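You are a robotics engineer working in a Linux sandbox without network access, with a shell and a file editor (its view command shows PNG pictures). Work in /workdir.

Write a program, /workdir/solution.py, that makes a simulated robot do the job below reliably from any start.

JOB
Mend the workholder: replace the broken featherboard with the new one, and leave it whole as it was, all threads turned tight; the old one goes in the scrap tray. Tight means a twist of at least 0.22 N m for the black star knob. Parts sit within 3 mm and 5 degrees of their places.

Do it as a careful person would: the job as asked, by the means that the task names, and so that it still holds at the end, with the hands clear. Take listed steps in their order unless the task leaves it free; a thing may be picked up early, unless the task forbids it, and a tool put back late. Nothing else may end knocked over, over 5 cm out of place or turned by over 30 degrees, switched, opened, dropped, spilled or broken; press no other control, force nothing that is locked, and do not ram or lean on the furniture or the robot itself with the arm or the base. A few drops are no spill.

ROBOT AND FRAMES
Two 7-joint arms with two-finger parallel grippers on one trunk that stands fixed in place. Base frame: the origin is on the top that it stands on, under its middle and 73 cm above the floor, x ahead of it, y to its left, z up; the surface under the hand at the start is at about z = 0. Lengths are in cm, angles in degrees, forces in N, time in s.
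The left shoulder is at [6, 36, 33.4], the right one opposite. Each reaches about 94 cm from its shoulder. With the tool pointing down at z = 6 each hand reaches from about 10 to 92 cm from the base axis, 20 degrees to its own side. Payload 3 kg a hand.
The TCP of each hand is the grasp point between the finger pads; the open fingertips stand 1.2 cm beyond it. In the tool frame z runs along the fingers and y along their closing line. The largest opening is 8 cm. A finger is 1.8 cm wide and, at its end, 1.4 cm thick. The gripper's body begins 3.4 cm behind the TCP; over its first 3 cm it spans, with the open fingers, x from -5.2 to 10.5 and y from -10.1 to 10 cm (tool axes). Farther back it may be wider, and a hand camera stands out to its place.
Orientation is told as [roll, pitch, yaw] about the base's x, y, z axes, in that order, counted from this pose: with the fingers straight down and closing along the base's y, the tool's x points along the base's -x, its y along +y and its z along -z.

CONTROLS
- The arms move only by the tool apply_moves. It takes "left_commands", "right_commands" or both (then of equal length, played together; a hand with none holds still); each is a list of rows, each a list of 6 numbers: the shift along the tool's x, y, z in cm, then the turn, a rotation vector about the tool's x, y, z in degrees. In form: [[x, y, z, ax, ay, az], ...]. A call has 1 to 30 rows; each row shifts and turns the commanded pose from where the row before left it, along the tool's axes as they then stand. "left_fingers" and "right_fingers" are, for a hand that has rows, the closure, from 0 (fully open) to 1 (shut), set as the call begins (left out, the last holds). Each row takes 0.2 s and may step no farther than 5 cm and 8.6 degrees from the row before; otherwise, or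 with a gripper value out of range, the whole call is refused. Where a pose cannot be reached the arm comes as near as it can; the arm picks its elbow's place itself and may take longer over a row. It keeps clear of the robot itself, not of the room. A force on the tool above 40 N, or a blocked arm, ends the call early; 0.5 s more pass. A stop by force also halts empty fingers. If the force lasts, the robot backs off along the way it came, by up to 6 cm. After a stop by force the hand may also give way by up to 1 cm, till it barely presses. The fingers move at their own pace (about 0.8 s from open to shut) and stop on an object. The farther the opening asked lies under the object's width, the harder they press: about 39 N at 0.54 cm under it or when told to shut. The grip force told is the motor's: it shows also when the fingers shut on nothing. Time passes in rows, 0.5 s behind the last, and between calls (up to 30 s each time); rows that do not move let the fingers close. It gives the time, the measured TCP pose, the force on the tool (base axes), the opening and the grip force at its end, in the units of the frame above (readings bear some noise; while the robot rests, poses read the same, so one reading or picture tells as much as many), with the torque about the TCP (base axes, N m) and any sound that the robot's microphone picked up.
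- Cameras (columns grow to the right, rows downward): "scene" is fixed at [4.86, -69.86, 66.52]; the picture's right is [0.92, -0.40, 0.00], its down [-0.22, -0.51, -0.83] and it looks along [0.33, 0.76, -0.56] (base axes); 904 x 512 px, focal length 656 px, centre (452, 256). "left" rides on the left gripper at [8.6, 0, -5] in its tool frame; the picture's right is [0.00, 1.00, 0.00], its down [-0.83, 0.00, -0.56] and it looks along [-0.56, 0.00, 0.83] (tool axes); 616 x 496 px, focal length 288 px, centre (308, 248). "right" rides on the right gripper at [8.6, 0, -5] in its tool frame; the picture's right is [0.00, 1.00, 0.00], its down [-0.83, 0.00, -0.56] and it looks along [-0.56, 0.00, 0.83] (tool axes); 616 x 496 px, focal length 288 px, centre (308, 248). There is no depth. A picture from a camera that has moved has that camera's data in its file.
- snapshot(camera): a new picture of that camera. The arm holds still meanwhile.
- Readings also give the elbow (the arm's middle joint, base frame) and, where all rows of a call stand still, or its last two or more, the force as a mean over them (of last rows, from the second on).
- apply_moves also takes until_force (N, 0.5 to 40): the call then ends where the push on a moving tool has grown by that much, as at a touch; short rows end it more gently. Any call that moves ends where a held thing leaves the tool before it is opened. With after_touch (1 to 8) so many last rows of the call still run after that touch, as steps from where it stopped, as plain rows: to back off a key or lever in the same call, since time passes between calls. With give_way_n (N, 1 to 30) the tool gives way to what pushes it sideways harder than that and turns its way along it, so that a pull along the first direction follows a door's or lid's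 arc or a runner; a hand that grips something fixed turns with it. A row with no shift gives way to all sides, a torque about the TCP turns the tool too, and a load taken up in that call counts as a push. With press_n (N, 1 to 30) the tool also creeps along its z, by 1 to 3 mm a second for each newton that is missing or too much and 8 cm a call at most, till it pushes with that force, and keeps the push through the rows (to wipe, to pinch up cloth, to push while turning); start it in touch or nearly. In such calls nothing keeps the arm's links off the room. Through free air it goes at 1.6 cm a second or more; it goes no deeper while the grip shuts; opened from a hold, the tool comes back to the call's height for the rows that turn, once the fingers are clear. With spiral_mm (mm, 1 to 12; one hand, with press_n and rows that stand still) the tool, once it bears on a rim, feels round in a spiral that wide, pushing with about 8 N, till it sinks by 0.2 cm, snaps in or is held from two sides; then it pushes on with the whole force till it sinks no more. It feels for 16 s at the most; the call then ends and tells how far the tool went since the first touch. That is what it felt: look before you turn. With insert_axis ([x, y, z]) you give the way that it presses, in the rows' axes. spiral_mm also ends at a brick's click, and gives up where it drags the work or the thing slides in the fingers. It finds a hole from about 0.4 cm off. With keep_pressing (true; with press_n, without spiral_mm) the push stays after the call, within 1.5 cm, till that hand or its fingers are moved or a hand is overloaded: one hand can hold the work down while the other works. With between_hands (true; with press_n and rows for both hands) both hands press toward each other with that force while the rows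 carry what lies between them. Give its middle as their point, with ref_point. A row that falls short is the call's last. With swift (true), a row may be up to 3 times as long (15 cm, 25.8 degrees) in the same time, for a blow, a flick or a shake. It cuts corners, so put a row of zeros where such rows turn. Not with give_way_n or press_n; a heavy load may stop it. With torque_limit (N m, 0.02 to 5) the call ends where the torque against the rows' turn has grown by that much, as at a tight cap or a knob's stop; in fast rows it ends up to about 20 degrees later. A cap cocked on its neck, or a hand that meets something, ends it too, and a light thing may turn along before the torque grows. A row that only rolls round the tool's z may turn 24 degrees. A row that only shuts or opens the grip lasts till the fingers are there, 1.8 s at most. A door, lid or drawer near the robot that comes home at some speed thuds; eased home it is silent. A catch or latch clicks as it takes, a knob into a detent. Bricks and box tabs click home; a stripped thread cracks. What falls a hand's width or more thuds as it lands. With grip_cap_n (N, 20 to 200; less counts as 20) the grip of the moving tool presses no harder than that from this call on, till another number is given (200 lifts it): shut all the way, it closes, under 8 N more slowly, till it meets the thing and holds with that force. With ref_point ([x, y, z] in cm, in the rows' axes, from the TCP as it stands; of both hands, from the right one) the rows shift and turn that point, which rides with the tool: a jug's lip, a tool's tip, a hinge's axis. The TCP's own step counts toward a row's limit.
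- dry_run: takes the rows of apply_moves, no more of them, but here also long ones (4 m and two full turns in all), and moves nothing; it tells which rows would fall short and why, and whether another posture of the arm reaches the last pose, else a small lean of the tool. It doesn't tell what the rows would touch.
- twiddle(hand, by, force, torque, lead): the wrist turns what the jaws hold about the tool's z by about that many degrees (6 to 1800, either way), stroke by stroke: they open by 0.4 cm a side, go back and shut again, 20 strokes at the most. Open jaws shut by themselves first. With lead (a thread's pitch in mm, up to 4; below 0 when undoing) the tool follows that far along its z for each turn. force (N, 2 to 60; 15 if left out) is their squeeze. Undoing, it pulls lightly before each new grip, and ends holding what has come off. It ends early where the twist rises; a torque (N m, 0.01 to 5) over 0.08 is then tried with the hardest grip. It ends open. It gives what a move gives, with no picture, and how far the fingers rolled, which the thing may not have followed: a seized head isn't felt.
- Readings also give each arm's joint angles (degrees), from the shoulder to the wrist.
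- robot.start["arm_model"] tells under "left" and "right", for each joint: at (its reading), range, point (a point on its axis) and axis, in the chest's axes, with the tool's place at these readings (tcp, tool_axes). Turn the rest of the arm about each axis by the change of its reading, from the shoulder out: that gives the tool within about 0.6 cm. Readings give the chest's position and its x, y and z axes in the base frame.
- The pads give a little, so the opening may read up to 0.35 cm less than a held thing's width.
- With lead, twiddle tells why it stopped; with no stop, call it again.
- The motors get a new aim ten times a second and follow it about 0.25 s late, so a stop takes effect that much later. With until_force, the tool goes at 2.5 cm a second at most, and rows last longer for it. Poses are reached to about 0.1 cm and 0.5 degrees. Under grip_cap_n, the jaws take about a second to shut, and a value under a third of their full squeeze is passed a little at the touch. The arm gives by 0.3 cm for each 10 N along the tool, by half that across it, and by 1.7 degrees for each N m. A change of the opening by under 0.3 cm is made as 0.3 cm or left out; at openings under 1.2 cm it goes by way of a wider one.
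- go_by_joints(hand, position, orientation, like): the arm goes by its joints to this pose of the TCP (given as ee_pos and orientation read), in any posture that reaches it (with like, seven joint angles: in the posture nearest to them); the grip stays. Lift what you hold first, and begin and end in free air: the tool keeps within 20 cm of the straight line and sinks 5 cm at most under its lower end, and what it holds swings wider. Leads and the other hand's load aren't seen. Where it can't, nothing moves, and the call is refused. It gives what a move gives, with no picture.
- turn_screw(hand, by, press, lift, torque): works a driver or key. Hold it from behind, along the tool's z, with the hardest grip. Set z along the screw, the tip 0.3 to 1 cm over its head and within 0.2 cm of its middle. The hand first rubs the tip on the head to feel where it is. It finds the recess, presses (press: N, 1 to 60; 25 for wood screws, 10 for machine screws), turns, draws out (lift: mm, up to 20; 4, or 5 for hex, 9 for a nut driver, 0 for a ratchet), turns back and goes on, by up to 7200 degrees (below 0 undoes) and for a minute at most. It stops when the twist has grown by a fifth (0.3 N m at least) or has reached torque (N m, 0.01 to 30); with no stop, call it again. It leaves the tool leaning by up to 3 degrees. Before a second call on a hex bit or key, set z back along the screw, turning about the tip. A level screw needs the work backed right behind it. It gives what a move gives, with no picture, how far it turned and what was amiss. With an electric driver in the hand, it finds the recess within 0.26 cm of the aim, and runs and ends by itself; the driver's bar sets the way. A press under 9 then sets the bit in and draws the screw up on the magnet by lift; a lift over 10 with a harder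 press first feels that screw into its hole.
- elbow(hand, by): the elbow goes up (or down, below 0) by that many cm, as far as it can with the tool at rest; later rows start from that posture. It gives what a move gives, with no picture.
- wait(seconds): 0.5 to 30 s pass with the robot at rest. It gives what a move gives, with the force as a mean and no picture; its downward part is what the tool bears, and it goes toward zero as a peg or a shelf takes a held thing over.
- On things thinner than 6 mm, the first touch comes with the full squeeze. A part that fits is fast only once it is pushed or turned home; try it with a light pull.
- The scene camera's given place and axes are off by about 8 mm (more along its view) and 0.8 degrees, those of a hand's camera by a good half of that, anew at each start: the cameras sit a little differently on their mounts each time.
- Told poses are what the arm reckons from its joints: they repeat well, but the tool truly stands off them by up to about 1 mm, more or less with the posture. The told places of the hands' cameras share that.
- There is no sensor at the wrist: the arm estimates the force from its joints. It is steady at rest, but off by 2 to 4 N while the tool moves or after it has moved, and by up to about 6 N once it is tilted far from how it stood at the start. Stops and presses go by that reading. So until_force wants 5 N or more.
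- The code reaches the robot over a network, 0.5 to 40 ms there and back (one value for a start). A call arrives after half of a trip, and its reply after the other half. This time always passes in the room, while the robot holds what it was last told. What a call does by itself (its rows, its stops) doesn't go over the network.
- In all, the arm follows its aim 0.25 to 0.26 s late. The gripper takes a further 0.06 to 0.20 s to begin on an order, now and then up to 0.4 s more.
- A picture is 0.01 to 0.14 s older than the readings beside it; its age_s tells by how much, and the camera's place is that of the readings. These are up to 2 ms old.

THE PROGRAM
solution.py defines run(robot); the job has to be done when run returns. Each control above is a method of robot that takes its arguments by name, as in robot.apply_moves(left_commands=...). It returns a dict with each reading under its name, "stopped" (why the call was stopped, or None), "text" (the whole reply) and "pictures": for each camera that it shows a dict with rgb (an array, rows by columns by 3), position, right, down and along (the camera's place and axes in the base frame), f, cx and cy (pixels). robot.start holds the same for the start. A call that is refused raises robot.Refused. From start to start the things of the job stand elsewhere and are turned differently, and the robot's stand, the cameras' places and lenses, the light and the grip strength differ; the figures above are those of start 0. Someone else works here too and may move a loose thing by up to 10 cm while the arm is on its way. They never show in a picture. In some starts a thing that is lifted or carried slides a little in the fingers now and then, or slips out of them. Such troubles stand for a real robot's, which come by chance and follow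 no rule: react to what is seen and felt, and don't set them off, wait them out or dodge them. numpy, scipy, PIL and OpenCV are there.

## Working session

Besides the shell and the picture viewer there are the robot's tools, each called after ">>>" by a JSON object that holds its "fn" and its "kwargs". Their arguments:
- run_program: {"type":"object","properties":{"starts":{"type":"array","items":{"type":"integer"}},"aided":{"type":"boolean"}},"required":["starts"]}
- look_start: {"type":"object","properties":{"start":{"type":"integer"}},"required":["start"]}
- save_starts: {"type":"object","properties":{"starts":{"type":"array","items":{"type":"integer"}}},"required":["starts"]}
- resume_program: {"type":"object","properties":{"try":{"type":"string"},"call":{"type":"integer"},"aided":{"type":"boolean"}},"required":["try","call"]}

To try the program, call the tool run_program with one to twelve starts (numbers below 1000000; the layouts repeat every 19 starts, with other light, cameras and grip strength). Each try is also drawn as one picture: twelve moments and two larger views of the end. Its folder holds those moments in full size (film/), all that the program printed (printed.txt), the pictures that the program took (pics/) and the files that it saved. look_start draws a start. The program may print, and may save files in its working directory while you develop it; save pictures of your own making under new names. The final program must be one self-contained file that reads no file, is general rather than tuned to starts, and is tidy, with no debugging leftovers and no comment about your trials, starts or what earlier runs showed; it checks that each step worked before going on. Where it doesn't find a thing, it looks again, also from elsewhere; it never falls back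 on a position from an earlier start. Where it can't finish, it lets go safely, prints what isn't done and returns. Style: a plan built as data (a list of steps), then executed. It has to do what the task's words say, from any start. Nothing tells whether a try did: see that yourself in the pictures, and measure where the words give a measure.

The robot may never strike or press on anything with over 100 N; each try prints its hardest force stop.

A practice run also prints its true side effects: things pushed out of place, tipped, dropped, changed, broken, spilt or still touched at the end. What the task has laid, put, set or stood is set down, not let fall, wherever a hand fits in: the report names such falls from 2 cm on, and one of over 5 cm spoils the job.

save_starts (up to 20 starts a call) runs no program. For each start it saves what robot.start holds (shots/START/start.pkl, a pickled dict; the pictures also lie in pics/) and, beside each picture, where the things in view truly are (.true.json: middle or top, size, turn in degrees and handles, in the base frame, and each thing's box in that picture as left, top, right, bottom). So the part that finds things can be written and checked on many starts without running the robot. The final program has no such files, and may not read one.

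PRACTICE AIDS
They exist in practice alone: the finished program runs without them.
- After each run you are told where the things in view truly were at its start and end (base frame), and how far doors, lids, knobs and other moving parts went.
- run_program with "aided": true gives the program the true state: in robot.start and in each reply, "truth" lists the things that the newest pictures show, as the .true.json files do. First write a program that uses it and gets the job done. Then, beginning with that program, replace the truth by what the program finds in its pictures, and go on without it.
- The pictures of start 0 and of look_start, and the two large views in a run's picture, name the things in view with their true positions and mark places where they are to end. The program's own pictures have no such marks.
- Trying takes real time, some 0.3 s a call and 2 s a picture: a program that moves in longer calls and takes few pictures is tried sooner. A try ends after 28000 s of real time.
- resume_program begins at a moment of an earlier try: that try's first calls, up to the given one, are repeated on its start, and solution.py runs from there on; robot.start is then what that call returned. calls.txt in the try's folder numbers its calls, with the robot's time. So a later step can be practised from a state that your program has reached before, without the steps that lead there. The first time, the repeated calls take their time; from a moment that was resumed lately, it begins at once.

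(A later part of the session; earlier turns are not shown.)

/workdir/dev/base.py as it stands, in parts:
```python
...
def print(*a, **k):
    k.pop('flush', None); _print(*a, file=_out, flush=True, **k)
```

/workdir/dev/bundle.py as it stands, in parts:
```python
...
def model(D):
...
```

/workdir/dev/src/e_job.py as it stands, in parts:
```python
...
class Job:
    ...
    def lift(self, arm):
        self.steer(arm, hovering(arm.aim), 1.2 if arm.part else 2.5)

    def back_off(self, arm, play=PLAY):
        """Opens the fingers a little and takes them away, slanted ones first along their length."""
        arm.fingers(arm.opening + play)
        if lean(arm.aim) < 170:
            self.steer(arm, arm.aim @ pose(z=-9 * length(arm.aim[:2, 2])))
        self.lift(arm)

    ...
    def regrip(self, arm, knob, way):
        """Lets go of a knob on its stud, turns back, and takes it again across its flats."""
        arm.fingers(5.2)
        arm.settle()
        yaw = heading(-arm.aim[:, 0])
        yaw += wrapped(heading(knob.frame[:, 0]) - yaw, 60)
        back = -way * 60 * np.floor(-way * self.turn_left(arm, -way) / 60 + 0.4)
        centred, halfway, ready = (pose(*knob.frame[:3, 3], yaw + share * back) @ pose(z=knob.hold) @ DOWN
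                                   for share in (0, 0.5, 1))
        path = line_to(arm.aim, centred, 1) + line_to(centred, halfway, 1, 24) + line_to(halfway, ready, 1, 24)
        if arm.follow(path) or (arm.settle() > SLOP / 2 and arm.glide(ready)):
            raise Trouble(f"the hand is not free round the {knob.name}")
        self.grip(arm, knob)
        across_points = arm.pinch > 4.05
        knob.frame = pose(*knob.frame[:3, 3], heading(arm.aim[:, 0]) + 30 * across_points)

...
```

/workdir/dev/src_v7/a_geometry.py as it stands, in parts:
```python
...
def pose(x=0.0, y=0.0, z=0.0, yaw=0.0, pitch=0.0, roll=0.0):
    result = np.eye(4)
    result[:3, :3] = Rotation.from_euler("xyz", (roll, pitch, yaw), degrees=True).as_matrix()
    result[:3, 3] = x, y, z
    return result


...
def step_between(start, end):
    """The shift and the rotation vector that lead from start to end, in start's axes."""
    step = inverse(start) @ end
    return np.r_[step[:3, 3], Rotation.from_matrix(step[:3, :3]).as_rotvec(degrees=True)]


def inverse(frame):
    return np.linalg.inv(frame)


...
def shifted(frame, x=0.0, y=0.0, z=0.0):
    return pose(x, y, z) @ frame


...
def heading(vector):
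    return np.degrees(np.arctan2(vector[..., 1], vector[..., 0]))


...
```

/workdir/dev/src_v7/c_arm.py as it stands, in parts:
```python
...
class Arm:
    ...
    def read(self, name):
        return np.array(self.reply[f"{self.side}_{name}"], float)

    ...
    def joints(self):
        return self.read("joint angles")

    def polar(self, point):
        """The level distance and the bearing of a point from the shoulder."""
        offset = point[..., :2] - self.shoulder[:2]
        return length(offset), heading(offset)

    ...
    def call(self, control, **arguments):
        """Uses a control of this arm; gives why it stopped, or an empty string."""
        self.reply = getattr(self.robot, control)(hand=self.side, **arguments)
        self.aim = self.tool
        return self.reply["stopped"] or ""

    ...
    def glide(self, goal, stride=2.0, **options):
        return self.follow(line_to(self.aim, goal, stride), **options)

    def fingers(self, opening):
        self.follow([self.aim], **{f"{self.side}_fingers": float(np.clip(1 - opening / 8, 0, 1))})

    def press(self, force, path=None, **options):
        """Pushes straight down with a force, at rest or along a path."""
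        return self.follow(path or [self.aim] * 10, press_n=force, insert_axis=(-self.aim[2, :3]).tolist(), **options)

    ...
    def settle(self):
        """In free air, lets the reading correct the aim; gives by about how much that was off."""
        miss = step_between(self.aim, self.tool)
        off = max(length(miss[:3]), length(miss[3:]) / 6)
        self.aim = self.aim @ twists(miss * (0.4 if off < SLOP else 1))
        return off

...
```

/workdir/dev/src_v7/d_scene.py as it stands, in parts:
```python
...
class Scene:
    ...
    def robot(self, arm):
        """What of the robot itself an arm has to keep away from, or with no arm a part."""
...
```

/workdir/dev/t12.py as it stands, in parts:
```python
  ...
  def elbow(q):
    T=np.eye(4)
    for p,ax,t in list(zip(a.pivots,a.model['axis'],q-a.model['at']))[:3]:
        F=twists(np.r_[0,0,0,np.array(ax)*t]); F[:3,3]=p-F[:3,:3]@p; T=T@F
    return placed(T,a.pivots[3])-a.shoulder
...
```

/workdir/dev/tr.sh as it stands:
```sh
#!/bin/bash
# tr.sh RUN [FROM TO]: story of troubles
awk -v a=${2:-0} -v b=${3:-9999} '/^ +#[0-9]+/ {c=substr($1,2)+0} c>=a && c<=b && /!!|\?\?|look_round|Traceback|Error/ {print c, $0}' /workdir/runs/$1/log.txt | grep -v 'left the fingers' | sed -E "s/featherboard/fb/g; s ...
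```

>>> {"fn": "resume_program", "kwargs": {"try": "031_start121", "call": 471, "aided": true}}

```text
start 121: the program ran to its end; ended at 1178 s after 4 calls; force stops 1, the hardest at 40 N; side effects: none; picture: runs/033_start121/film.png
truly, at the start (base frame, cm): new featherboard middle [20.7, 11.6, 0.7], turned 50.0 degrees; walnut spacer middle [35.5, 40.5, 4.2], turned -90.0 degrees; orange featherboard middle [35.5, 37.1, 5.9], turned -90.0 degrees; thick brass washer middle [35.5, 44.5, 7.0], turned -90.0 degrees; thick brass washer middle [35.5, 36.5, 7.0], turned -90.0 degrees; black star knob middle [35.5, 44.5, 8.7], turned -90.0 degrees; black star knob middle [35.5, 36.5, 8.7], turned -90.0 degrees; broken featherboard middle [35.5, 37.1, 2.5], turned -90.0 degrees; feather scrap top [21.7, 65.9, 0.4], turned -56.0 degrees; featherboard leaflet middle [59.1, 44.5, 13.3], turned -91.0 degrees; scrap tray middle [21.7, 65.9, 1.5], turned -56.0 degrees
truly, at the end (base frame, cm): new featherboard middle [35.5, 37.2, 2.5], turned -90.0 degrees; walnut spacer middle [35.4, 40.5, 4.2], turned -90.0 degrees; orange featherboard middle [35.6, 37.0, 5.9], turned -90.0 degrees; thick brass washer middle [35.4, 44.5, 7.0], turned -142.0 degrees; thick brass washer middle [35.4, 36.5, 7.0], turned 158.0 degrees; black star knob middle [35.5, 36.5, 9.5], turned -83.0 degrees; broken featherboard middle [21.6, 66.2, 1.1], turned -146.0 degrees; featherboard leaflet middle [59.1, 44.5, 13.3], turned -91.0 degrees; scrap tray middle [21.7, 65.9, 1.5], turned -56.0 degrees
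clock: 1177.4
left_ee_pos: [35.35, 36.44, 10.45]
left_orientation: [0.2, -0.5, -141.9]
left_wrist_force: [-3.7, -0.9, 0.8]
left_moment: [0.19, -0.32, 0.12]
left_grip_width: 5.02
left_gripper_force: 0.0
left_joint angles: [-4.7, -10.4, 5.1, 174.8, 5.0, 16.0, -146.4]
left_elbow: [8.38, 35.49, 65.99]
left hand out of reach, approached as far as the arm can: row 1 (row 1: joint 4 at its end (1 is at the shoulder); short by 1.5 cm and 0.0 degrees)
right_ee_pos: [32.94, -11.75, 56.0]
right_orientation: [0.0, 22.1, 41.7]
right_wrist_force: [-1.9, -1.5, 1.1]
right_moment: [0.15, 0.15, 0.17]
right_grip_width: 3.8
right_gripper_force: 0.1
right_joint angles: [42.1, -17.0, -0.1, 100.6, 0.1, 118.5, 0.3]
right_elbow: [5.0, -36.9, 66.0]
left joints allow a turn about the tool's z of: [0.0, 0.0]
chest position: [0.01, -0.0, 33.4]
chest axes: [[1.0, 0.0, 0.0], [0.0, 1.0, 0.0], [0.0, 0.0, 1.0]]
stops so far: 1, the hardest at 40 N
DRY left hand would fall short: row 1, 2 (row 1: joint 4 at its end (1 is at the shoulder); short by 1.0 cm and 0.0 degrees; another posture of the arm reaches the last pose)
[[-164.0, 164.0], [-99.0, 99.0], [-164.0, 164.0], [6.0, 174.0], [-164.0, 164.0], [-33.0, 179.0], [-209.0, 119.0]]
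clock: 1178.2
left_ee_pos: [35.35, 36.44, 10.45]
left_orientation: [0.2, -0.5, -141.9]
left_wrist_force: [-3.6, -0.9, 0.9]
left_moment: [0.19, -0.31, 0.12]
left_grip_width: 5.02
left_gripper_force: 0.0
left_joint angles: [-4.7, -10.4, 5.1, 174.8, 5.0, 16.0, -146.4]
left_elbow: [8.38, 35.49, 65.99]
left hand out of reach, approached as far as the arm can: row 1 (row 1: joint 4 at its end (1 is at the shoulder); short by 1.0 cm and 0.0 degrees)
right_ee_pos: [32.94, -11.75, 56.0]
right_orientation: [0.0, 22.1, 41.7]
right_wrist_force: [-1.5, -1.4, 1.0]
right_moment: [0.13, 0.2, 0.18]
right_grip_width: 3.8
right_gripper_force: 0.0
right_joint angles: [42.1, -17.0, -0.1, 100.6, 0.1, 118.5, 0.3]
right_elbow: [5.0, -36.9, 66.0]
left joints allow a turn about the tool's z of: [0.0, 0.0]
chest position: [0.01, -0.0, 33.4]
chest axes: [[1.0, 0.0, 0.0], [0.0, 1.0, 0.0], [0.0, 0.0, 1.0]]
stops so far: 1, the hardest at 40 N
```

```bash
cd /workdir && cat > solution.py <<'EOF'
def show(tag, r):
    x = [l for l in r["text"].split("\n") if not l.startswith(("left_", "right_", "chest", "clock", "truth"))]
    print(tag, r["clock"], r["left_ee_pos"], r["left_orientation"], r["left_wrist_force"], r["left_joint angles"], r["left_elbow"], r["stopped"], x)

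def run(robot):
    show("start", robot.start)
    for by in (-2, -3):
        try:
            show("elbow %s" % by, robot.elbow(hand="left", by=by))
        except robot.Refused as e:
            print("refused", e)
        print("DRY", robot.dry_run(left_commands=[[0, 0, -1.0, 0, 0, 0], [0, 0, -4.0, 0, 0, 0]])["text"])
    show("up", robot.apply_moves(left_commands=[[0, 0, -1.0, 0, 0, 0]] * 3))
    robot.snapshot(camera="scene")
EOF
```

```text
(no output)
```

>>> {"fn": "resume_program", "kwargs": {"try": "031_start121", "call": 471, "aided": true}}

```text
start 121: the program ran to its end; ended at 1180 s after 6 calls; force stops 0; side effects: none; picture: runs/034_start121/film.png
truly, at the start (base frame, cm): new featherboard middle [20.7, 11.6, 0.7], turned 50.0 degrees; walnut spacer middle [35.5, 40.5, 4.2], turned -90.0 degrees; orange featherboard middle [35.5, 37.1, 5.9], turned -90.0 degrees; thick brass washer middle [35.5, 44.5, 7.0], turned -90.0 degrees; thick brass washer middle [35.5, 36.5, 7.0], turned -90.0 degrees; black star knob middle [35.5, 44.5, 8.7], turned -90.0 degrees; black star knob middle [35.5, 36.5, 8.7], turned -90.0 degrees; broken featherboard middle [35.5, 37.1, 2.5], turned -90.0 degrees; feather scrap top [21.7, 65.9, 0.4], turned -56.0 degrees; featherboard leaflet middle [59.1, 44.5, 13.3], turned -91.0 degrees; scrap tray middle [21.7, 65.9, 1.5], turned -56.0 degrees
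truly, at the end (base frame, cm): new featherboard middle [35.5, 37.2, 2.5], turned -90.0 degrees; walnut spacer middle [35.4, 40.5, 4.2], turned -90.0 degrees; orange featherboard middle [35.6, 37.0, 5.9], turned -90.0 degrees; thick brass washer middle [35.4, 44.5, 7.0], turned -142.0 degrees; thick brass washer middle [35.4, 36.5, 7.0], turned 158.0 degrees; black star knob middle [35.5, 36.5, 9.5], turned -83.0 degrees; broken featherboard middle [21.6, 66.2, 1.1], turned -146.0 degrees; featherboard leaflet middle [59.1, 44.5, 13.3], turned -91.0 degrees; scrap tray middle [21.7, 65.9, 1.5], turned -56.0 degrees
start 1177.4 [35.35, 36.44, 10.45] [0.2, -0.5, -141.9] [-3.7, -0.9, 0.8] [-4.7, -10.4, 5.1, 174.8, 5.0, 16.0, -146.4] [8.38, 35.49, 65.99] None ['left hand out of reach, approached as far as the arm can: row 1 (row 1: joint 4 at its end (1 is at the shoulder); short by 1.5 cm and 0.0 degrees)', "left joints allow a turn about the tool's z of: [0.0, 0.0]", 'stops so far: 1, the hardest at 40 N']
elbow -2 1178.2 [35.35, 36.44, 10.45] [0.2, -0.5, -141.9] [-3.6, -0.9, 0.8] [-4.7, -10.4, 5.1, 174.8, 5.0, 16.0, -146.4] [8.38, 35.49, 65.99] None ['stops so far: 1, the hardest at 40 N']
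DRY left hand would fall short: row 1, 2 (row 1: joint 4 at its end (1 is at the shoulder); short by 1.0 cm and 0.0 degrees; another posture of the arm reaches the last pose)
elbow -3 1179.1 [35.35, 36.44, 10.45] [0.2, -0.5, -141.9] [-3.5, -0.9, 0.9] [-4.7, -10.4, 5.1, 174.8, 5.0, 16.0, -146.4] [8.38, 35.49, 65.99] None ['left hand out of reach, approached as far as the arm can: row 1', 'stops so far: 1, the hardest at 40 N']
DRY left hand would fall short: row 1, 2 (row 1: joint 4 at its end (1 is at the shoulder); short by 1.0 cm and 0.0 degrees; another posture of the arm reaches the last pose)
up 1179.9 [35.35, 36.44, 10.45] [0.2, -0.5, -141.9] [-3.6, -0.9, 0.8] [-4.7, -10.4, 5.1, 174.8, 5.0, 16.0, -146.4] [8.38, 35.49, 65.99] None ['left hand out of reach, approached as far as the arm can: row 1 (row 1: joint 4 at its end (1 is at the shoulder); short by 1.0 cm and 0.0 degrees)', "left joints allow a turn about the tool's z of: [0.0, 0.0]", 'stops so far: 1, the hardest at 40 N']
```

```bash
cd /workdir && grep -n "^def \|^[A-Z_]* = " dev/src/a_geometry.py | head -60; sed -n '/def crossing/,/^    def [a-z_]*(self/p' dev/src/d_scene.py; grep -n "HOVER\|^PLAY\|^def hovering" -A1 dev/src/d_scene.py | head -40
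cat dev/src/a_geometry.py > solution.py; cat >> solution.py <<'EOF'

DOWN = pose(pitch=180)
def show(tag, r):
    x = [l for l in r["text"].split("\n") if not l.startswith(("left_", "right_", "chest", "clock", "truth", "stops"))]
    print(tag, r["clock"], r["left_ee_pos"], r["left_orientation"], r["left_wrist_force"], r["left_joint angles"], r["left_elbow"], r["stopped"], x)
    return r
def tool_of(r):
    roll, pitch, yaw = r["left_orientation"]
    return pose(*r["left_ee_pos"], yaw, pitch, roll) @ DOWN
def go(robot, poses):
    return robot.apply_moves(left_commands=[step_between(a, b).tolist() for a, b in zip(poses, poses[1:])])
def run(robot):
    r = show("start", robot.start)
    t = tool_of(r)
    f = pose(*t[:3, 3], heading(t[:2, 3] - (6, 36)))
    l = f @ pose(pitch=4) @ inverse(f) @ t
    show("lean", go(robot, [t, l]))
    show("elbow", robot.elbow(hand="left", by=-1.5))
    show("back", go(robot, [l, t]))
    show("up", go(robot, [t, shifted(t, z=1.5), shifted(t, z=3)]))
EOF
```

```text
19:def pose(x=0.0, y=0.0, z=0.0, yaw=0.0, pitch=0.0, roll=0.0):
26:def twists(steps):
35:def step_between(start, end):
41:def inverse(frame):
45:def placed(frame, points):
49:def shifted(frame, x=0.0, y=0.0, z=0.0):
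53:def turned(frame, pivot, yaw, z=0.0):
58:def placed_at_each(frames, points):
62:def grid(*ranges):
66:def span(reach, step):
70:def disc(centre, radius, step):
76:def length(vectors):
80:def unit(vectors):
84:def heading(vector):
88:def corner(side, other, opposite):
93:def wrapped(angle, period=360.0):
97:def lean(frame):
102:def apart(first, second):
107:def rectangle(x0, x1, y0, y1):
111:def circle(radius, x=0.0, y=0.0, count=24, ripple=0.0):
118:def along_outline(outline, spacing):
129:def at_height(points, z):
133:def block(outline, low, high):
140:def blocks_at(frame, blocks):
145:def clearances(points, blocks):
151:def clearance(points, blocks):
155:def first_hit(rays, blocks):
249:STUDS = (-4.0, 4.0)
250:STUD_TOP = 8.35
251:PITCH = 0.125
252:TRAY_FLOOR = 0.4
255:def board_shape():
261:def spacer_shape():
266:def washer_shape():
272:def knob_shape():
281:def plate_shape():
289:def tray_shape():
298:def leaflet_shape():
337:ANY = (-9.0, 9.0)
338:BOARD_WAYS = (360, (0, 180, 90, -90), (75, 105))
339:PLATE = Kind(plate_shape(), (-0.3, 0.08), (-0.45, -0.1), ANY)
340:LEAFLET = Kind(leaflet_shape(), (0.0, 0.2), (-0.25, 0.0), (-0.15, 9.0))
341:TRAY = Kind(tray_shape(), (0.45, 1.6), (-0.45, 0.0), ANY, 180)
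342:NEW_BOARD = Kind(board_shape(), (-0.05, 0.3), (-0.5, 0.0), (0.15, 9.0), *BOARD_WAYS)
343:OLD_BOARD = Kind(board_shape(), (0.15, 0.55), (-0.55, -0.1), (-9.0, 0.4), *BOARD_WAYS)
344:ORANGE_BOARD = Kind(board_shape(), (0.5, 1.6), (-1.6, -0.3), ANY, *BOARD_WAYS)
345:SPACER = Kind(spacer_shape(), (0.36, 0.75), (-0.55, -0.15), (-9.0, 0.2), 180, (0, 90), (63,))
346:WASHER = Kind(washer_shape(), (0.15, 0.56), (-3.0, -0.75), ANY, 0, (0, 90))
347:KNOB = Kind(knob_shape(), (-0.05, 0.23), (-0.21, 0.1), (-9.0, -0.35), 60, (0, 60, 90, 180), (33, 80, 119), -0.9)
348:ASSEMBLY = Kind(Shape().add(PLATE.shape, pose()).add(ORANGE_BOARD.shape, pose(z=5.2)), ANY, ANY, ANY)
    def crossing(self, arm, goal):
        """The lowest clear way to a goal by the joints: the pose where it begins, and its legs as (pose, angles)."""
        groups = (self.blocks() + self.walls() + TABLE, self.robot(arm))
        points = np.vstack([BODY, finger_points(arm.opening)])
        if arm.part:
            points = np.vstack([points, arm.part.kind.shape.points(arm.grasp)])

        def gaps(tools):
            return np.array([clearance(placed_at_each(tools, points).reshape(-1, 3), blocks) for blocks in groups])

        wanted = np.minimum(gaps(np.array([arm.aim, goal])) - 0.3, (2, 0))
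        options = []
        for arch, height in itertools.product((0, 15, 30), (0, HOVER, 17, 22, 30, 38)):
            start, end = (shifted(tool, z=max(height - tool[2, 3], 0)) for tool in (arm.aim, goal))
            first = arm.joints_for(start, arm.joints) if height > arm.aim[2, 3] else arm.joints
            last = arm.joints_for(end)
            middle = (first + last) / 2 - (0, arch, 0, 0, 0, 0, 0)
            tools = arm.tools_at(np.vstack([np.linspace(first, middle, 20), np.linspace(middle, last, 20)]))
            if arch and arm.strain(tools[20]) > 0.5:
                continue
            shortfall = np.maximum(wanted - gaps(tools), 0) @ (4, 0.5)
            legs = [(tools[20], middle)] * (arch > 0) + [(end, last)]
            options.append((shortfall + 0.01 * height + 0.05 * arch, (start, legs)))
            if shortfall == 0:
                break
        return by_cost(options)[0][1]
5:HOVER = 13.5               # height of the TCP between moves, clear of the whole stack
6-LOWEST_OVER_STUDS = 3.97   # any lower, and the gripper's body meets the studs
--
8:PLAY = 1.3                 # how much wider than a part the open fingers stand
9-TRAY_PLAY = 0.7            # and how much between the walls of the tray
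--
91:def hovering(tool):
92:    return shifted(tool, z=max(HOVER - tool[2, 3], 2.0))
93-
--
406:        for arch, height in itertools.product((0, 15, 30), (0, HOVER, 17, 22, 30, 38)):
407-            start, end = (shifted(tool, z=max(height - tool[2, 3], 0)) for tool in (arm.aim, goal))
```

>>> {"fn": "resume_program", "kwargs": {"try": "031_start121", "call": 471, "aided": true}}

```text
start 121: the program ran to its end; ended at 1182 s after 4 calls; force stops 0; side effects: none; picture: runs/035_start121/film.png
truly, at the start (base frame, cm): new featherboard middle [20.7, 11.6, 0.7], turned 50.0 degrees; walnut spacer middle [35.5, 40.5, 4.2], turned -90.0 degrees; orange featherboard middle [35.5, 37.1, 5.9], turned -90.0 degrees; thick brass washer middle [35.5, 44.5, 7.0], turned -90.0 degrees; thick brass washer middle [35.5, 36.5, 7.0], turned -90.0 degrees; black star knob middle [35.5, 44.5, 8.7], turned -90.0 degrees; black star knob middle [35.5, 36.5, 8.7], turned -90.0 degrees; broken featherboard middle [35.5, 37.1, 2.5], turned -90.0 degrees; feather scrap top [21.7, 65.9, 0.4], turned -56.0 degrees; featherboard leaflet middle [59.1, 44.5, 13.3], turned -91.0 degrees; scrap tray middle [21.7, 65.9, 1.5], turned -56.0 degrees
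truly, at the end (base frame, cm): new featherboard middle [35.5, 37.2, 2.5], turned -90.0 degrees; walnut spacer middle [35.4, 40.5, 4.2], turned -90.0 degrees; orange featherboard middle [35.6, 37.0, 5.9], turned -90.0 degrees; thick brass washer middle [35.4, 44.5, 7.0], turned -142.0 degrees; thick brass washer middle [35.4, 36.5, 7.0], turned 158.0 degrees; black star knob middle [35.5, 36.5, 9.5], turned -83.0 degrees; broken featherboard middle [21.6, 66.2, 1.1], turned -146.0 degrees; feather scrap top [21.7, 65.9, 0.4], turned -56.0 degrees; featherboard leaflet middle [59.1, 44.5, 13.3], turned -91.0 degrees; scrap tray middle [21.7, 65.9, 1.5], turned -56.0 degrees
start 1177.4 [35.35, 36.44, 10.45] [0.2, -0.5, -141.9] [-3.7, -0.9, 0.8] [-4.7, -10.4, 5.1, 174.8, 5.0, 16.0, -146.4] [8.38, 35.49, 65.99] None ['left hand out of reach, approached as far as the arm can: row 1 (row 1: joint 4 at its end (1 is at the shoulder); short by 1.5 cm and 0.0 degrees)', "left joints allow a turn about the tool's z of: [0.0, 0.0]"]
lean 1178.1 [35.35, 36.53, 10.43] [-2.4, -3.7, -141.8] [-3.3, -1.4, -1.3] [-5.5, -9.7, 5.3, 172.3, 3.5, 21.8, -145.6] [8.9, 35.51, 65.9] None ["left joints allow a turn about the tool's z of: [70.0, -310.0]"]
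elbow 1180.1 [35.35, 36.51, 10.44] [-2.3, -3.7, -141.8] [-2.0, -1.0, -0.2] [-50.3, -15.5, 59.6, 170.6, 34.7, 25.9, -166.6] [8.59, 28.0, 64.99] None []
back 1180.8 [35.34, 36.48, 10.46] [0.3, -0.4, -141.9] [-1.8, -1.5, 0.4] [-45.7, -15.2, 57.1, 172.6, 40.7, 20.6, -170.2] [8.19, 28.31, 65.1] None ["left joints allow a turn about the tool's z of: [50.0, -310.0]"]
up 1181.8 [35.31, 36.42, 13.41] [0.2, -0.4, -141.9] [-2.1, -0.7, 0.9] [-41.3, -26.2, 53.5, 172.5, 43.7, 31.6, -171.9] [3.19, 24.73, 63.91] None ["left joints allow a turn about the tool's z of: [40.0, -310.0]"]
```

```bash
cd /workdir && cp -r dev/src dev/src_v8 && python3 - <<'EOF'
import re
p='dev/src/c_arm.py'; s=open(p).read()
old='''    def press(self, force, path=None, **options):'''
new='''    def release(self, opening):
        """Opens the fingers. An upright elbow that is bent to its limit locks the arm, so it is swung aside."""
        self.fingers(opening)
        if self.joints[3] > self.model["range"][3][1] - 0.5 and abs(self.joints[2]) < 20:
            upright, outward = self.aim, pose(*self.aim[:3, 3], self.polar(self.aim[:3, 3])[1])
            self.glide(outward @ pose(pitch=4) @ inverse(outward) @ upright)
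            self.call("elbow", by=-1.5)
            self.glide(upright)

    def press(self, force, path=None, **options):'''
assert s.count(old)==1; open(p,'w').write(s.replace(old,new))
p='dev/src/e_job.py'; s=open(p).read()
for old,new in (("        arm.fingers(arm.opening + play)\n","        arm.release(arm.opening + play)\n"),
                ("        arm.fingers(5.2)\n        arm.settle()\n","        arm.release(5.2)\n        arm.settle()\n"),
                ("                arm.fingers(5.2)\n                self.lift(arm)\n","                arm.release(5.2)\n                self.lift(arm)\n")):
    assert s.count(old)==1, old; s=s.replace(old,new)
open(p,'w').write(s)
EOF
diff -r dev/src_v8 dev/src; dev/build.sh
```

```text
diff -r dev/src_v8/c_arm.py dev/src/c_arm.py
196a197,205
>     def release(self, opening):
>         """Opens the fingers. An upright elbow that is bent to its limit locks the arm, so it is swung aside."""
>         self.fingers(opening)
>         if self.joints[3] > self.model["range"][3][1] - 0.5 and abs(self.joints[2]) < 20:
>             upright, outward = self.aim, pose(*self.aim[:3, 3], self.polar(self.aim[:3, 3])[1])
>             self.glide(outward @ pose(pitch=4) @ inverse(outward) @ upright)
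>             self.call("elbow", by=-1.5)
>             self.glide(upright)
> 
diff -r dev/src_v8/e_job.py dev/src/e_job.py
73c73
<         arm.fingers(arm.opening + play)
---
>         arm.release(arm.opening + play)
465c465
<         arm.fingers(5.2)
---
>         arm.release(5.2)
524c524
<                 arm.fingers(5.2)
---
>                 arm.release(5.2)
2108 solution.py
```

>>> {"fn": "run_program", "kwargs": {"starts": [121,102,140,159,178,197,120,112,116,139,131,135], "aided": true}}

```text
start 121: the program ran to its end; ended at 1463 s after 538 calls; force stops 0; side effects: none; picture: runs/036_start121/film.png
truly, at the start (base frame, cm): new featherboard middle [20.7, 11.6, 0.7], turned 50.0 degrees; walnut spacer middle [35.5, 40.5, 4.2], turned -90.0 degrees; orange featherboard middle [35.5, 37.1, 5.9], turned -90.0 degrees; thick brass washer middle [35.5, 44.5, 7.0], turned -90.0 degrees; thick brass washer middle [35.5, 36.5, 7.0], turned -90.0 degrees; black star knob middle [35.5, 44.5, 8.7], turned -90.0 degrees; black star knob middle [35.5, 36.5, 8.7], turned -90.0 degrees; broken featherboard middle [35.5, 37.1, 2.5], turned -90.0 degrees; feather scrap top [21.7, 65.9, 0.4], turned -56.0 degrees; featherboard leaflet middle [59.1, 44.5, 13.3], turned -91.0 degrees; scrap tray middle [21.7, 65.9, 1.5], turned -56.0 degrees
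truly, at the end (base frame, cm): new featherboard middle [35.4, 37.1, 2.5], turned -91.0 degrees; walnut spacer middle [35.5, 40.4, 4.2], turned -91.0 degrees; orange featherboard middle [35.4, 37.0, 5.9], turned -91.0 degrees; thick brass washer middle [35.5, 44.5, 7.0], turned 51.0 degrees; thick brass washer middle [35.4, 36.5, 7.0], turned 88.0 degrees; black star knob middle [35.5, 44.5, 8.7], turned -64.0 degrees; black star knob middle [35.5, 36.5, 8.7], turned 46.0 degrees; broken featherboard middle [21.6, 66.2, 1.1], turned -145.0 degrees; feather scrap top [21.7, 65.9, 0.4], turned -56.0 degrees
The workholder is mended.

start 102: the program ran to its end; ended at 1091 s after 472 calls; force stops 1, the hardest at 44 N; side effects: none; picture: runs/036_start102/film.png
truly, at the start (base frame, cm): new featherboard middle [20.7, 11.5, 0.7], turned 50.0 degrees; walnut spacer middle [35.5, 40.5, 4.2], turned -90.0 degrees; orange featherboard middle [35.5, 37.1, 5.9], turned -90.0 degrees; thick brass washer middle [35.5, 44.5, 7.0], turned -90.0 degrees; thick brass washer middle [35.5, 36.5, 7.0], turned -90.0 degrees; black star knob middle [35.5, 44.5, 8.7], turned -90.0 degrees; black star knob middle [35.5, 36.5, 8.7], turned -90.0 degrees; broken featherboard middle [35.5, 37.1, 2.5], turned -90.0 degrees; featherboard leaflet middle [59.2, 44.4, 13.3], turned -91.0 degrees; scrap tray middle [21.7, 65.9, 1.5], turned -56.0 degrees
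truly, at the end (base frame, cm): new featherboard middle [35.4, 37.1, 2.5], turned -90.0 degrees; walnut spacer middle [35.6, 40.5, 4.2], turned -90.0 degrees; orange featherboard middle [35.6, 37.0, 5.9], turned -90.0 degrees; thick brass washer middle [35.5, 44.4, 7.0], turned -53.0 degrees; thick brass washer middle [35.5, 36.5, 7.0], turned 157.0 degrees; black star knob middle [35.5, 44.5, 8.7], turned 177.0 degrees; black star knob middle [35.5, 36.5, 8.7], turned -74.0 degrees; broken featherboard middle [21.9, 66.2, 1.1], turned -146.0 degrees; feather scrap top [21.7, 65.9, 0.4], turned -56.0 degrees
The workholder is mended.

start 140: the program ran to its end; ended at 1020 s after 469 calls; force stops 2, the hardest at 44 N; side effects: none; picture: runs/036_start140/film.png
truly, at the start (base frame, cm): new featherboard middle [20.7, 11.6, 0.7], turned 50.0 degrees; walnut spacer middle [35.5, 40.5, 4.2], turned -90.0 degrees; orange featherboard middle [35.5, 37.1, 5.9], turned -90.0 degrees; thick brass washer middle [35.5, 44.5, 7.0], turned -90.0 degrees; thick brass washer middle [35.5, 36.5, 7.0], turned -90.0 degrees; black star knob middle [35.5, 44.5, 8.7], turned -90.0 degrees; black star knob middle [35.5, 36.5, 8.7], turned -90.0 degrees; broken featherboard middle [35.5, 37.1, 2.5], turned -90.0 degrees; featherboard leaflet middle [59.1, 44.5, 13.3], turned -91.0 degrees; scrap tray middle [21.7, 65.9, 1.5], turned -56.0 degrees
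truly, at the end (base frame, cm): new featherboard middle [35.5, 37.1, 2.5], turned -90.0 degrees; walnut spacer middle [35.5, 40.6, 4.2], turned -90.0 degrees; orange featherboard middle [35.5, 37.2, 5.9], turned -90.0 degrees; thick brass washer middle [35.5, 44.4, 7.0], turned -172.0 degrees; thick brass washer middle [35.4, 36.5, 7.0], turned 179.0 degrees; black star knob middle [35.5, 44.5, 8.7], turned -65.0 degrees; black star knob middle [35.5, 36.5, 8.7], turned -16.0 degrees; broken featherboard middle [21.6, 66.2, 1.1], turned -146.0 degrees; feather scrap top [21.7, 65.9, 0.4], turned -56.0 degrees
The workholder is mended.

start 159: the program ran to its end; ended at 1104 s after 484 calls; force stops 2, the hardest at 47 N; side effects: none; picture: runs/036_start159/film.png
truly, at the start (base frame, cm): new featherboard middle [20.7, 11.6, 0.7], turned 50.0 degrees; orange featherboard middle [35.5, 37.1, 5.9], turned -90.0 degrees; thick brass washer middle [35.5, 44.5, 7.0], turned -90.0 degrees; thick brass washer middle [35.5, 36.5, 7.0], turned -90.0 degrees; black star knob middle [35.5, 44.5, 8.7], turned -90.0 degrees; black star knob middle [35.5, 36.5, 8.7], turned -90.0 degrees; broken featherboard middle [35.5, 37.1, 2.5], turned -90.0 degrees; feather scrap top [21.7, 65.9, 0.4], turned -56.0 degrees; featherboard leaflet middle [59.1, 44.5, 13.3], turned -91.0 degrees
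truly, at the end (base frame, cm): new featherboard middle [35.4, 37.1, 2.5], turned -90.0 degrees; orange featherboard middle [35.6, 37.1, 5.9], turned -90.0 degrees; thick brass washer middle [35.5, 44.6, 7.0], turned 23.0 degrees; thick brass washer middle [35.5, 36.6, 7.0], turned 58.0 degrees; black star knob middle [35.5, 44.5, 8.7], turned -129.0 degrees; black star knob middle [35.5, 36.5, 8.7], turned 106.0 degrees; broken featherboard middle [21.6, 66.0, 1.1], turned -146.0 degrees; feather scrap top [21.7, 65.9, 0.4], turned -56.0 degrees
The workholder is mended.

start 178: the program ran to its end; ended at 1193 s after 510 calls; force stops 2, the hardest at 40 N; side effects: none; picture: runs/036_start178/film.png
truly, at the start (base frame, cm): new featherboard middle [20.7, 11.5, 0.7], turned 50.0 degrees; walnut spacer middle [35.5, 40.5, 4.2], turned -90.0 degrees; orange featherboard middle [35.5, 37.1, 5.9], turned -90.0 degrees; thick brass washer middle [35.5, 44.5, 7.0], turned -90.0 degrees; thick brass washer middle [35.5, 36.5, 7.0], turned -90.0 degrees; black star knob middle [35.5, 44.5, 8.7], turned -90.0 degrees; black star knob middle [35.5, 36.5, 8.7], turned -90.0 degrees; broken featherboard middle [35.5, 37.1, 2.5], turned -90.0 degrees; featherboard leaflet middle [59.2, 44.4, 13.3], turned -91.0 degrees; scrap tray middle [21.7, 65.9, 1.5], turned -56.0 degrees
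truly, at the end (base frame, cm): new featherboard middle [35.5, 37.1, 2.5], turned -90.0 degrees; walnut spacer middle [35.4, 40.6, 4.2], turned -90.0 degrees; orange featherboard middle [35.6, 37.1, 5.9], turned -90.0 degrees; thick brass washer middle [35.5, 44.5, 7.0], turned 164.0 degrees; thick brass washer middle [35.6, 36.5, 7.0], turned -45.0 degrees; black star knob middle [35.5, 44.5, 8.7], turned -138.0 degrees; black star knob middle [35.5, 36.5, 8.7], turned 167.0 degrees; broken featherboard middle [21.6, 66.2, 1.1], turned -146.0 degrees; feather scrap top [21.7, 65.9, 0.4], turned -56.0 degrees
The workholder is mended.

start 197: the program ran to its end; ended at 1004 s after 454 calls; force stops 1, the hardest at 40 N; side effects: none; picture: runs/036_start197/film.png
truly, at the start (base frame, cm): new featherboard middle [20.7, 11.6, 0.7], turned 50.0 degrees; walnut spacer middle [35.5, 40.5, 4.2], turned -90.0 degrees; orange featherboard middle [35.5, 37.1, 5.9], turned -90.0 degrees; thick brass washer middle [35.5, 44.5, 7.0], turned -90.0 degrees; thick brass washer middle [35.5, 36.5, 7.0], turned -90.0 degrees; black star knob middle [35.5, 44.5, 8.7], turned -90.0 degrees; black star knob middle [35.5, 36.5, 8.7], turned -90.0 degrees; broken featherboard middle [35.5, 37.1, 2.5], turned -90.0 degrees; featherboard leaflet middle [59.1, 44.5, 13.3], turned -91.0 degrees
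truly, at the end (base frame, cm): new featherboard middle [35.4, 37.1, 2.5], turned -90.0 degrees; walnut spacer middle [35.4, 40.6, 4.2], turned -90.0 degrees; orange featherboard middle [35.5, 37.0, 5.9], turned -90.0 degrees; thick brass washer middle [35.5, 44.6, 7.0], turned -76.0 degrees; thick brass washer middle [35.4, 36.5, 7.0], turned 44.0 degrees; black star knob middle [35.5, 44.5, 8.7], turned -123.0 degrees; black star knob middle [35.5, 36.5, 8.7], turned 172.0 degrees; broken featherboard middle [21.5, 66.3, 1.1], turned -146.0 degrees; feather scrap top [21.7, 65.9, 0.4], turned -56.0 degrees
The workholder is mended.

start 120: the program ran to its end; ended at 1099 s after 491 calls; force stops 2, the hardest at 40 N; side effects: none; picture: runs/036_start120/film.png
truly, at the start (base frame, cm): new featherboard middle [38.8, -21.7, 0.7], turned -75.0 degrees; walnut spacer middle [40.5, 10.5, 4.2], turned -90.0 degrees; orange featherboard middle [40.5, 7.1, 5.9], turned -90.0 degrees; thick brass washer middle [40.5, 14.5, 7.0], turned -90.0 degrees; thick brass washer middle [40.5, 6.5, 7.0], turned -90.0 degrees; black star knob middle [40.5, 14.5, 8.7], turned -90.0 degrees; black star knob middle [40.5, 6.5, 8.7], turned -90.0 degrees; broken featherboard middle [40.5, 7.1, 2.5], turned -90.0 degrees; feather scrap top [53.1, 32.4, 0.4], turned -95.0 degrees; featherboard leaflet middle [63.6, 1.5, 13.3], turned -94.0 degrees; scrap tray middle [53.1, 32.4, 1.5], turned -95.0 degrees
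truly, at the end (base frame, cm): new featherboard middle [40.4, 7.1, 2.5], turned -90.0 degrees; walnut spacer middle [40.5, 10.5, 4.2], turned -90.0 degrees; orange featherboard middle [40.4, 7.0, 5.9], turned -90.0 degrees; thick brass washer middle [40.4, 14.5, 7.0], turned -98.0 degrees; thick brass washer middle [40.5, 6.5, 7.0], turned -84.0 degrees; black star knob middle [40.5, 14.5, 8.7], turned -123.0 degrees; black star knob middle [40.5, 6.5, 8.7], turned 108.0 degrees; broken featherboard middle [53.0, 32.3, 1.1], turned -5.0 degrees; feather scrap top [53.1, 32.4, 0.4], turned -95.0 degrees
The workholder is mended.

start 112: the program ran to its end; ended at 979 s after 464 calls; force stops 0; side effects: none; picture: runs/036_start112/film.png
truly, at the start (base frame, cm): new featherboard middle [27.3, -31.2, 0.7], turned -34.0 degrees; walnut spacer middle [40.5, 5.5, 4.2], turned -90.0 degrees; orange featherboard middle [40.5, 2.1, 5.9], turned -90.0 degrees; thick brass washer middle [40.5, 9.5, 7.0], turned -90.0 degrees; thick brass washer middle [40.5, 1.5, 7.0], turned -90.0 degrees; black star knob middle [40.5, 9.5, 8.7], turned -90.0 degrees; black star knob middle [40.5, 1.5, 8.7], turned -90.0 degrees; broken featherboard middle [40.5, 2.1, 2.5], turned -90.0 degrees; feather scrap top [39.5, 32.1, 0.4], turned -90.0 degrees; featherboard leaflet middle [59.7, 3.3, 13.3], turned -92.0 degrees; scrap tray middle [39.5, 32.1, 1.5], turned -90.0 degrees
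truly, at the end (base frame, cm): new featherboard middle [40.6, 2.0, 2.5], turned -90.0 degrees; walnut spacer middle [40.5, 5.5, 4.2], turned -91.0 degrees; orange featherboard middle [40.5, 2.0, 5.9], turned -90.0 degrees; thick brass washer middle [40.5, 9.5, 7.0], turned -97.0 degrees; thick brass washer middle [40.5, 1.4, 7.0], turned -21.0 degrees; black star knob middle [40.5, 9.5, 8.7], turned -121.0 degrees; black star knob middle [40.5, 1.5, 8.7], turned 179.0 degrees; broken featherboard middle [39.3, 31.9, 1.1], turned 180.0 degrees; feather scrap top [39.5, 32.1, 0.4], turned -90.0 degrees
The workholder is mended.

start 116: the program ran to its end; ended at 1111 s after 486 calls; force stops 0; side effects: none; picture: runs/036_start116/film.png
truly, at the start (base frame, cm): new featherboard middle [29.2, -1.4, 0.7], turned 121.0 degrees; walnut spacer middle [35.5, 25.5, 4.2], turned -90.0 degrees; orange featherboard middle [35.5, 22.1, 5.9], turned -90.0 degrees; thick brass washer middle [35.5, 29.5, 7.0], turned -90.0 degrees; thick brass washer middle [35.5, 21.5, 7.0], turned -90.0 degrees; black star knob middle [35.5, 29.5, 8.7], turned -90.0 degrees; black star knob middle [35.5, 21.5, 8.7], turned -90.0 degrees; broken featherboard middle [35.5, 22.1, 2.5], turned -90.0 degrees; feather scrap top [36.4, 50.4, 0.4], turned -90.0 degrees; featherboard leaflet middle [57.9, 18.5, 13.3], turned -102.0 degrees; scrap tray middle [36.4, 50.4, 1.5], turned -90.0 degrees
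truly, at the end (base frame, cm): new featherboard middle [35.6, 22.1, 2.5], turned -90.0 degrees; walnut spacer middle [35.4, 25.4, 4.2], turned -90.0 degrees; orange featherboard middle [35.4, 22.2, 5.9], turned -90.0 degrees; thick brass washer middle [35.4, 29.5, 7.0], turned -90.0 degrees; thick brass washer middle [35.5, 21.5, 7.0], turned -83.0 degrees; black star knob middle [35.5, 29.5, 8.7], turned -135.0 degrees; black star knob middle [35.5, 21.5, 8.7], turned 1.0 degrees; broken featherboard middle [36.4, 50.4, 1.1], turned 0.0 degrees; feather scrap top [36.4, 50.4, 0.4], turned -90.0 degrees
The workholder is mended.

start 139: the program ran to its end; ended at 960 s after 454 calls; force stops 0; side effects: none; picture: runs/036_start139/film.png
truly, at the start (base frame, cm): new featherboard middle [38.8, -21.7, 0.7], turned -75.0 degrees; walnut spacer middle [40.5, 10.5, 4.2], turned -90.0 degrees; orange featherboard middle [40.5, 7.1, 5.9], turned -90.0 degrees; thick brass washer middle [40.5, 14.5, 7.0], turned -90.0 degrees; thick brass washer middle [40.5, 6.5, 7.0], turned -90.0 degrees; black star knob middle [40.5, 14.5, 8.7], turned -90.0 degrees; black star knob middle [40.5, 6.5, 8.7], turned -90.0 degrees; broken featherboard middle [40.5, 7.1, 2.5], turned -90.0 degrees; feather scrap top [53.1, 32.4, 0.4], turned -95.0 degrees; featherboard leaflet middle [63.6, 1.5, 13.3], turned -94.0 degrees; scrap tray middle [53.1, 32.4, 1.5], turned -95.0 degrees
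truly, at the end (base frame, cm): new featherboard middle [40.5, 7.1, 2.5], turned -90.0 degrees; walnut spacer middle [40.6, 10.6, 4.2], turned -90.0 degrees; orange featherboard middle [40.6, 7.1, 5.9], turned -90.0 degrees; thick brass washer middle [40.6, 14.5, 7.0], turned -91.0 degrees; thick brass washer middle [40.6, 6.5, 7.0], turned -82.0 degrees; black star knob middle [40.5, 14.5, 8.7], turned -123.0 degrees; black star knob middle [40.5, 6.5, 8.7], turned 110.0 degrees; broken featherboard middle [53.1, 32.3, 1.1], turned -5.0 degrees; feather scrap top [53.1, 32.4, 0.4], turned -95.0 degrees
The workholder is mended.

start 131: the program ran to its end; ended at 1095 s after 496 calls; force stops 0; side effects: none; picture: runs/036_start131/film.png
truly, at the start (base frame, cm): new featherboard middle [27.3, -31.2, 0.7], turned -34.0 degrees; walnut spacer middle [40.5, 5.5, 4.2], turned -90.0 degrees; orange featherboard middle [40.5, 2.1, 5.9], turned -90.0 degrees; thick brass washer middle [40.5, 9.5, 7.0], turned -90.0 degrees; thick brass washer middle [40.5, 1.5, 7.0], turned -90.0 degrees; black star knob middle [40.5, 9.5, 8.7], turned -90.0 degrees; black star knob middle [40.5, 1.5, 8.7], turned -90.0 degrees; broken featherboard middle [40.5, 2.1, 2.5], turned -90.0 degrees; featherboard leaflet middle [59.7, 3.3, 13.3], turned -92.0 degrees; scrap tray middle [39.5, 32.1, 1.5], turned -90.0 degrees
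truly, at the end (base frame, cm): new featherboard middle [40.5, 2.1, 2.5], turned -90.0 degrees; walnut spacer middle [40.5, 5.6, 4.2], turned -90.0 degrees; orange featherboard middle [40.6, 2.1, 5.9], turned -90.0 degrees; thick brass washer middle [40.5, 9.5, 7.0], turned -142.0 degrees; thick brass washer middle [40.6, 1.5, 7.0], turned 51.0 degrees; black star knob middle [40.5, 9.5, 8.7], turned 117.0 degrees; black star knob middle [40.5, 1.5, 8.7], turned 176.0 degrees; broken featherboard middle [39.6, 32.0, 1.1], turned -180.0 degrees; feather scrap top [39.5, 32.1, 0.4], turned -90.0 degrees
The workholder is mended.

start 135: the program ran to its end; ended at 1167 s after 496 calls; force stops 0; side effects: none; picture: runs/036_start135/film.png
truly, at the start (base frame, cm): new featherboard middle [29.2, -1.4, 0.7], turned 121.0 degrees; walnut spacer middle [35.5, 25.5, 4.2], turned -90.0 degrees; orange featherboard middle [35.5, 22.1, 5.9], turned -90.0 degrees; thick brass washer middle [35.5, 29.5, 7.0], turned -90.0 degrees; thick brass washer middle [35.5, 21.5, 7.0], turned -90.0 degrees; black star knob middle [35.5, 29.5, 8.7], turned -90.0 degrees; black star knob middle [35.5, 21.5, 8.7], turned -90.0 degrees; broken featherboard middle [35.5, 22.1, 2.5], turned -90.0 degrees; feather scrap top [36.4, 50.4, 0.4], turned -90.0 degrees; featherboard leaflet middle [57.9, 18.5, 13.3], turned -102.0 degrees; scrap tray middle [36.4, 50.4, 1.5], turned -90.0 degrees
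truly, at the end (base frame, cm): new featherboard middle [35.5, 22.1, 2.5], turned -91.0 degrees; walnut spacer middle [35.5, 25.6, 4.2], turned -90.0 degrees; orange featherboard middle [35.4, 22.1, 5.9], turned -90.0 degrees; thick brass washer middle [35.5, 29.5, 7.0], turned -91.0 degrees; thick brass washer middle [35.4, 21.6, 7.0], turned -81.0 degrees; black star knob middle [35.5, 29.5, 8.7], turned -125.0 degrees; black star knob middle [35.5, 21.5, 8.7], turned 1.0 degrees; broken featherboard middle [36.5, 50.4, 1.1], turned 0.0 degrees; feather scrap top [36.4, 50.4, 0.4], turned -90.0 degrees
The workholder is mended.
```

```bash
cd /workdir && for d in runs/036_*; do echo "--- $d elbow calls: $(grep -c ' elbow ' $d/log.txt)  tight: $(grep -c 'rose to the torque' $d/log.txt)"; N=8 dev/tr.sh $(basename $d) | grep -v LR; grep -nE "STOP.*(40 N|force on the tool (was|rose|exceed)|above)" $d/log.txt | cut -c1-260 | head -4; done; grep -ho "STOP .*" runs/036_*/log.txt | sed -E 's/[0-9.]+/N/g' | cut -c1-150 | sort | uniq -c | sort -rn
```

```text
--- runs/036_start102 elbow calls: 0  tight: 4
409 start_thread left rear knob : the thread did not take the rear knob
--- runs/036_start112 elbow calls: 0  tight: 4
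14 ?? crossing options 10 cost 0.89 legs 2
--- runs/036_start116 elbow calls: 0  tight: 4
290 REFUSED go_by_joints it found no way there; nothing moved
291 look_round orange fb : the right hand did not arrive
--- runs/036_start120 elbow calls: 0  tight: 4
234 take new fb studs : the fingers did not get the new fb or not it alone
236 ?? crossing options 18 cost 3.51 legs 1
241 ?? crossing options 12 cost 4.33 legs 2
241 REFUSED go_by_joints it found no way there; nothing moved
242 look_round new fb : the left hand did not arrive
246 ?? crossing options 12 cost 4.22 legs 2
247 REFUSED go_by_joints it found no way there; nothing moved
248 look_round new fb : the left hand did not arrive
606:    #403 apply_m l {'commands': 1, 'fingers': 1.0} t897.7 [40.48, 6.49, 9.96] [0.1, -0.2, 32.5] F [-1.6, -0.4, 1.0] Mz 0.34 w 3.72 q [34.0, 11.0, 6.0, 146.0, -4.0, 23.0, 76.0] STOP stopped in row 1 (left hand): the force on the tool passed its limit at 40 
691:    #474 apply_m l {'commands': 1, 'fingers': 1.0} t1062.2 [40.6, 14.6, 9.81] [-0.1, -0.1, 41.4] F [-0.1, 0.0, -0.7] Mz 0.17 w 3.72 q [23.0, 6.0, 8.0, 155.0, -3.0, 19.0, 75.0] STOP stopped in row 1 (left hand): the force on the tool passed its limit at 40 
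--- runs/036_start121 elbow calls: 1  tight: 4
375 take rear washer studs : the fingers did not get the rear washer or not it alone
422 start_thread left front knob : the thread did not take the front knob
--- runs/036_start131 elbow calls: 0  tight: 4
275 ?? crossing options 18 cost 2.87 legs 1
--- runs/036_start135 elbow calls: 0  tight: 4
352 start_thread right front knob : the thread did not take the front knob
433 start_thread right rear knob : the thread did not take the rear knob
--- runs/036_start139 elbow calls: 0  tight: 4
--- runs/036_start140 elbow calls: 0  tight: 4
365:    #258 apply_m l {'commands': 10, 'press_n': 8.0, 'spiral_mm': 4.0} t555.2 [35.62, 40.48, 3.9] [0.0, -0.4, 90.0] F [1.6, 0.7, -2.0] Mz -0.13 w 5.34 q [-22.0, 11.0, 2.0, 168.0, -44.0, 1.0, 114.0] STOP stopped in row 10 (left hand): the force on the tool p
--- runs/036_start159 elbow calls: 1  tight: 4
335 take front knob studs : the fingers did not get the front knob or not it alone
359:    #252 apply_m l {'commands': 10, 'press_n': 8.0, 'spiral_mm': 4.0} t567.4 [35.41, 40.39, 3.75] [-0.6, -1.9, 89.9] F [1.0, 0.6, 0.6] Mz 0.18 w 5.37 q [-8.0, 12.0, -12.0, 168.0, -48.0, -1.0, 119.0] STOP stopped in row 10 (left hand): the force on the tool
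--- runs/036_start178 elbow calls: 0  tight: 4
244 take new fb studs : something is in the way of the new fb
495:    #335 apply_m l {'commands': 7, 'until_force': 14.0} t791.2 [35.52, 40.53, 6.66] [0.2, 0.0, -90.1] F [-0.9, -1.1, -2.8] Mz 0.05 w 5.35 q [-54.0, 2.0, 40.0, 173.0, -15.0, 6.0, -89.0] STOP stopped in row 7 (left hand): the force on the tool passed its lim
714:    #500 apply_m l {'commands': 1, 'fingers': 1.0} t1164.0 [35.47, 44.63, 9.84] [-0.2, -0.1, 93.1] F [-1.0, 0.8, -0.6] Mz 0.06 w 3.74 q [-21.0, -7.0, 5.0, 173.0, 2.0, 14.0, 75.0] STOP stopped in row 1 (left hand): the force on the tool passed its limit at 
--- runs/036_start197 elbow calls: 0  tight: 4
508:    #337 apply_m l {'commands': 8, 'until_force': 8.0} t745.6 [35.49, 36.7, 10.45] [0.2, -0.3, 90.3] F [1.5, -1.1, -2.4] Mz 0.0 w 3.74 q [-41.0, -14.0, 51.0, 173.0, 33.0, 19.0, 67.0] STOP stopped in row 5 (left hand): the force on the tool passed its limit
    219 STOP stopped in row N (left hand): the force on the tool changed by as much as was asked; the commanded pose now lies on the row's line, as far along 
     43 STOP stopped in row N (right hand): the force on the tool changed by as much as was asked; the commanded pose now lies on the row's line, as far along
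     24 STOP the twist at the wrist rose to the torque asked for
     23 STOP stopped in row N (left hand): it sank and bears again, or is held from two sides; the commanded pose is now the measured one
     19 STOP stopped in row N (left hand): the torque grew by the amount asked; the commanded pose is now the measured one
     10 STOP stopped in row N (left hand): the force on the tool passed its limit at N N (the readings are from after the stop); the commanded pose is now the
      7 STOP stopped in row N (left hand): the held thing left the tool; the commanded pose is now the measured one
      6 STOP stopped in row N (right hand): it sank and bears again, or is held from two sides; the commanded pose is now the measured one
      5 STOP stopped in row N (right hand): the torque grew by the amount asked; the commanded pose is now the measured one
      2 STOP stopped in row N (left hand): the arm was blocked (arm near the robot's body); the commanded pose is now the measured one
      1 STOP stopped in row N (right hand): the held thing left the tool; the commanded pose is now the measured one
      1 STOP stopped (left hand): the held thing left the tool; the commanded pose is now the measured one
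```

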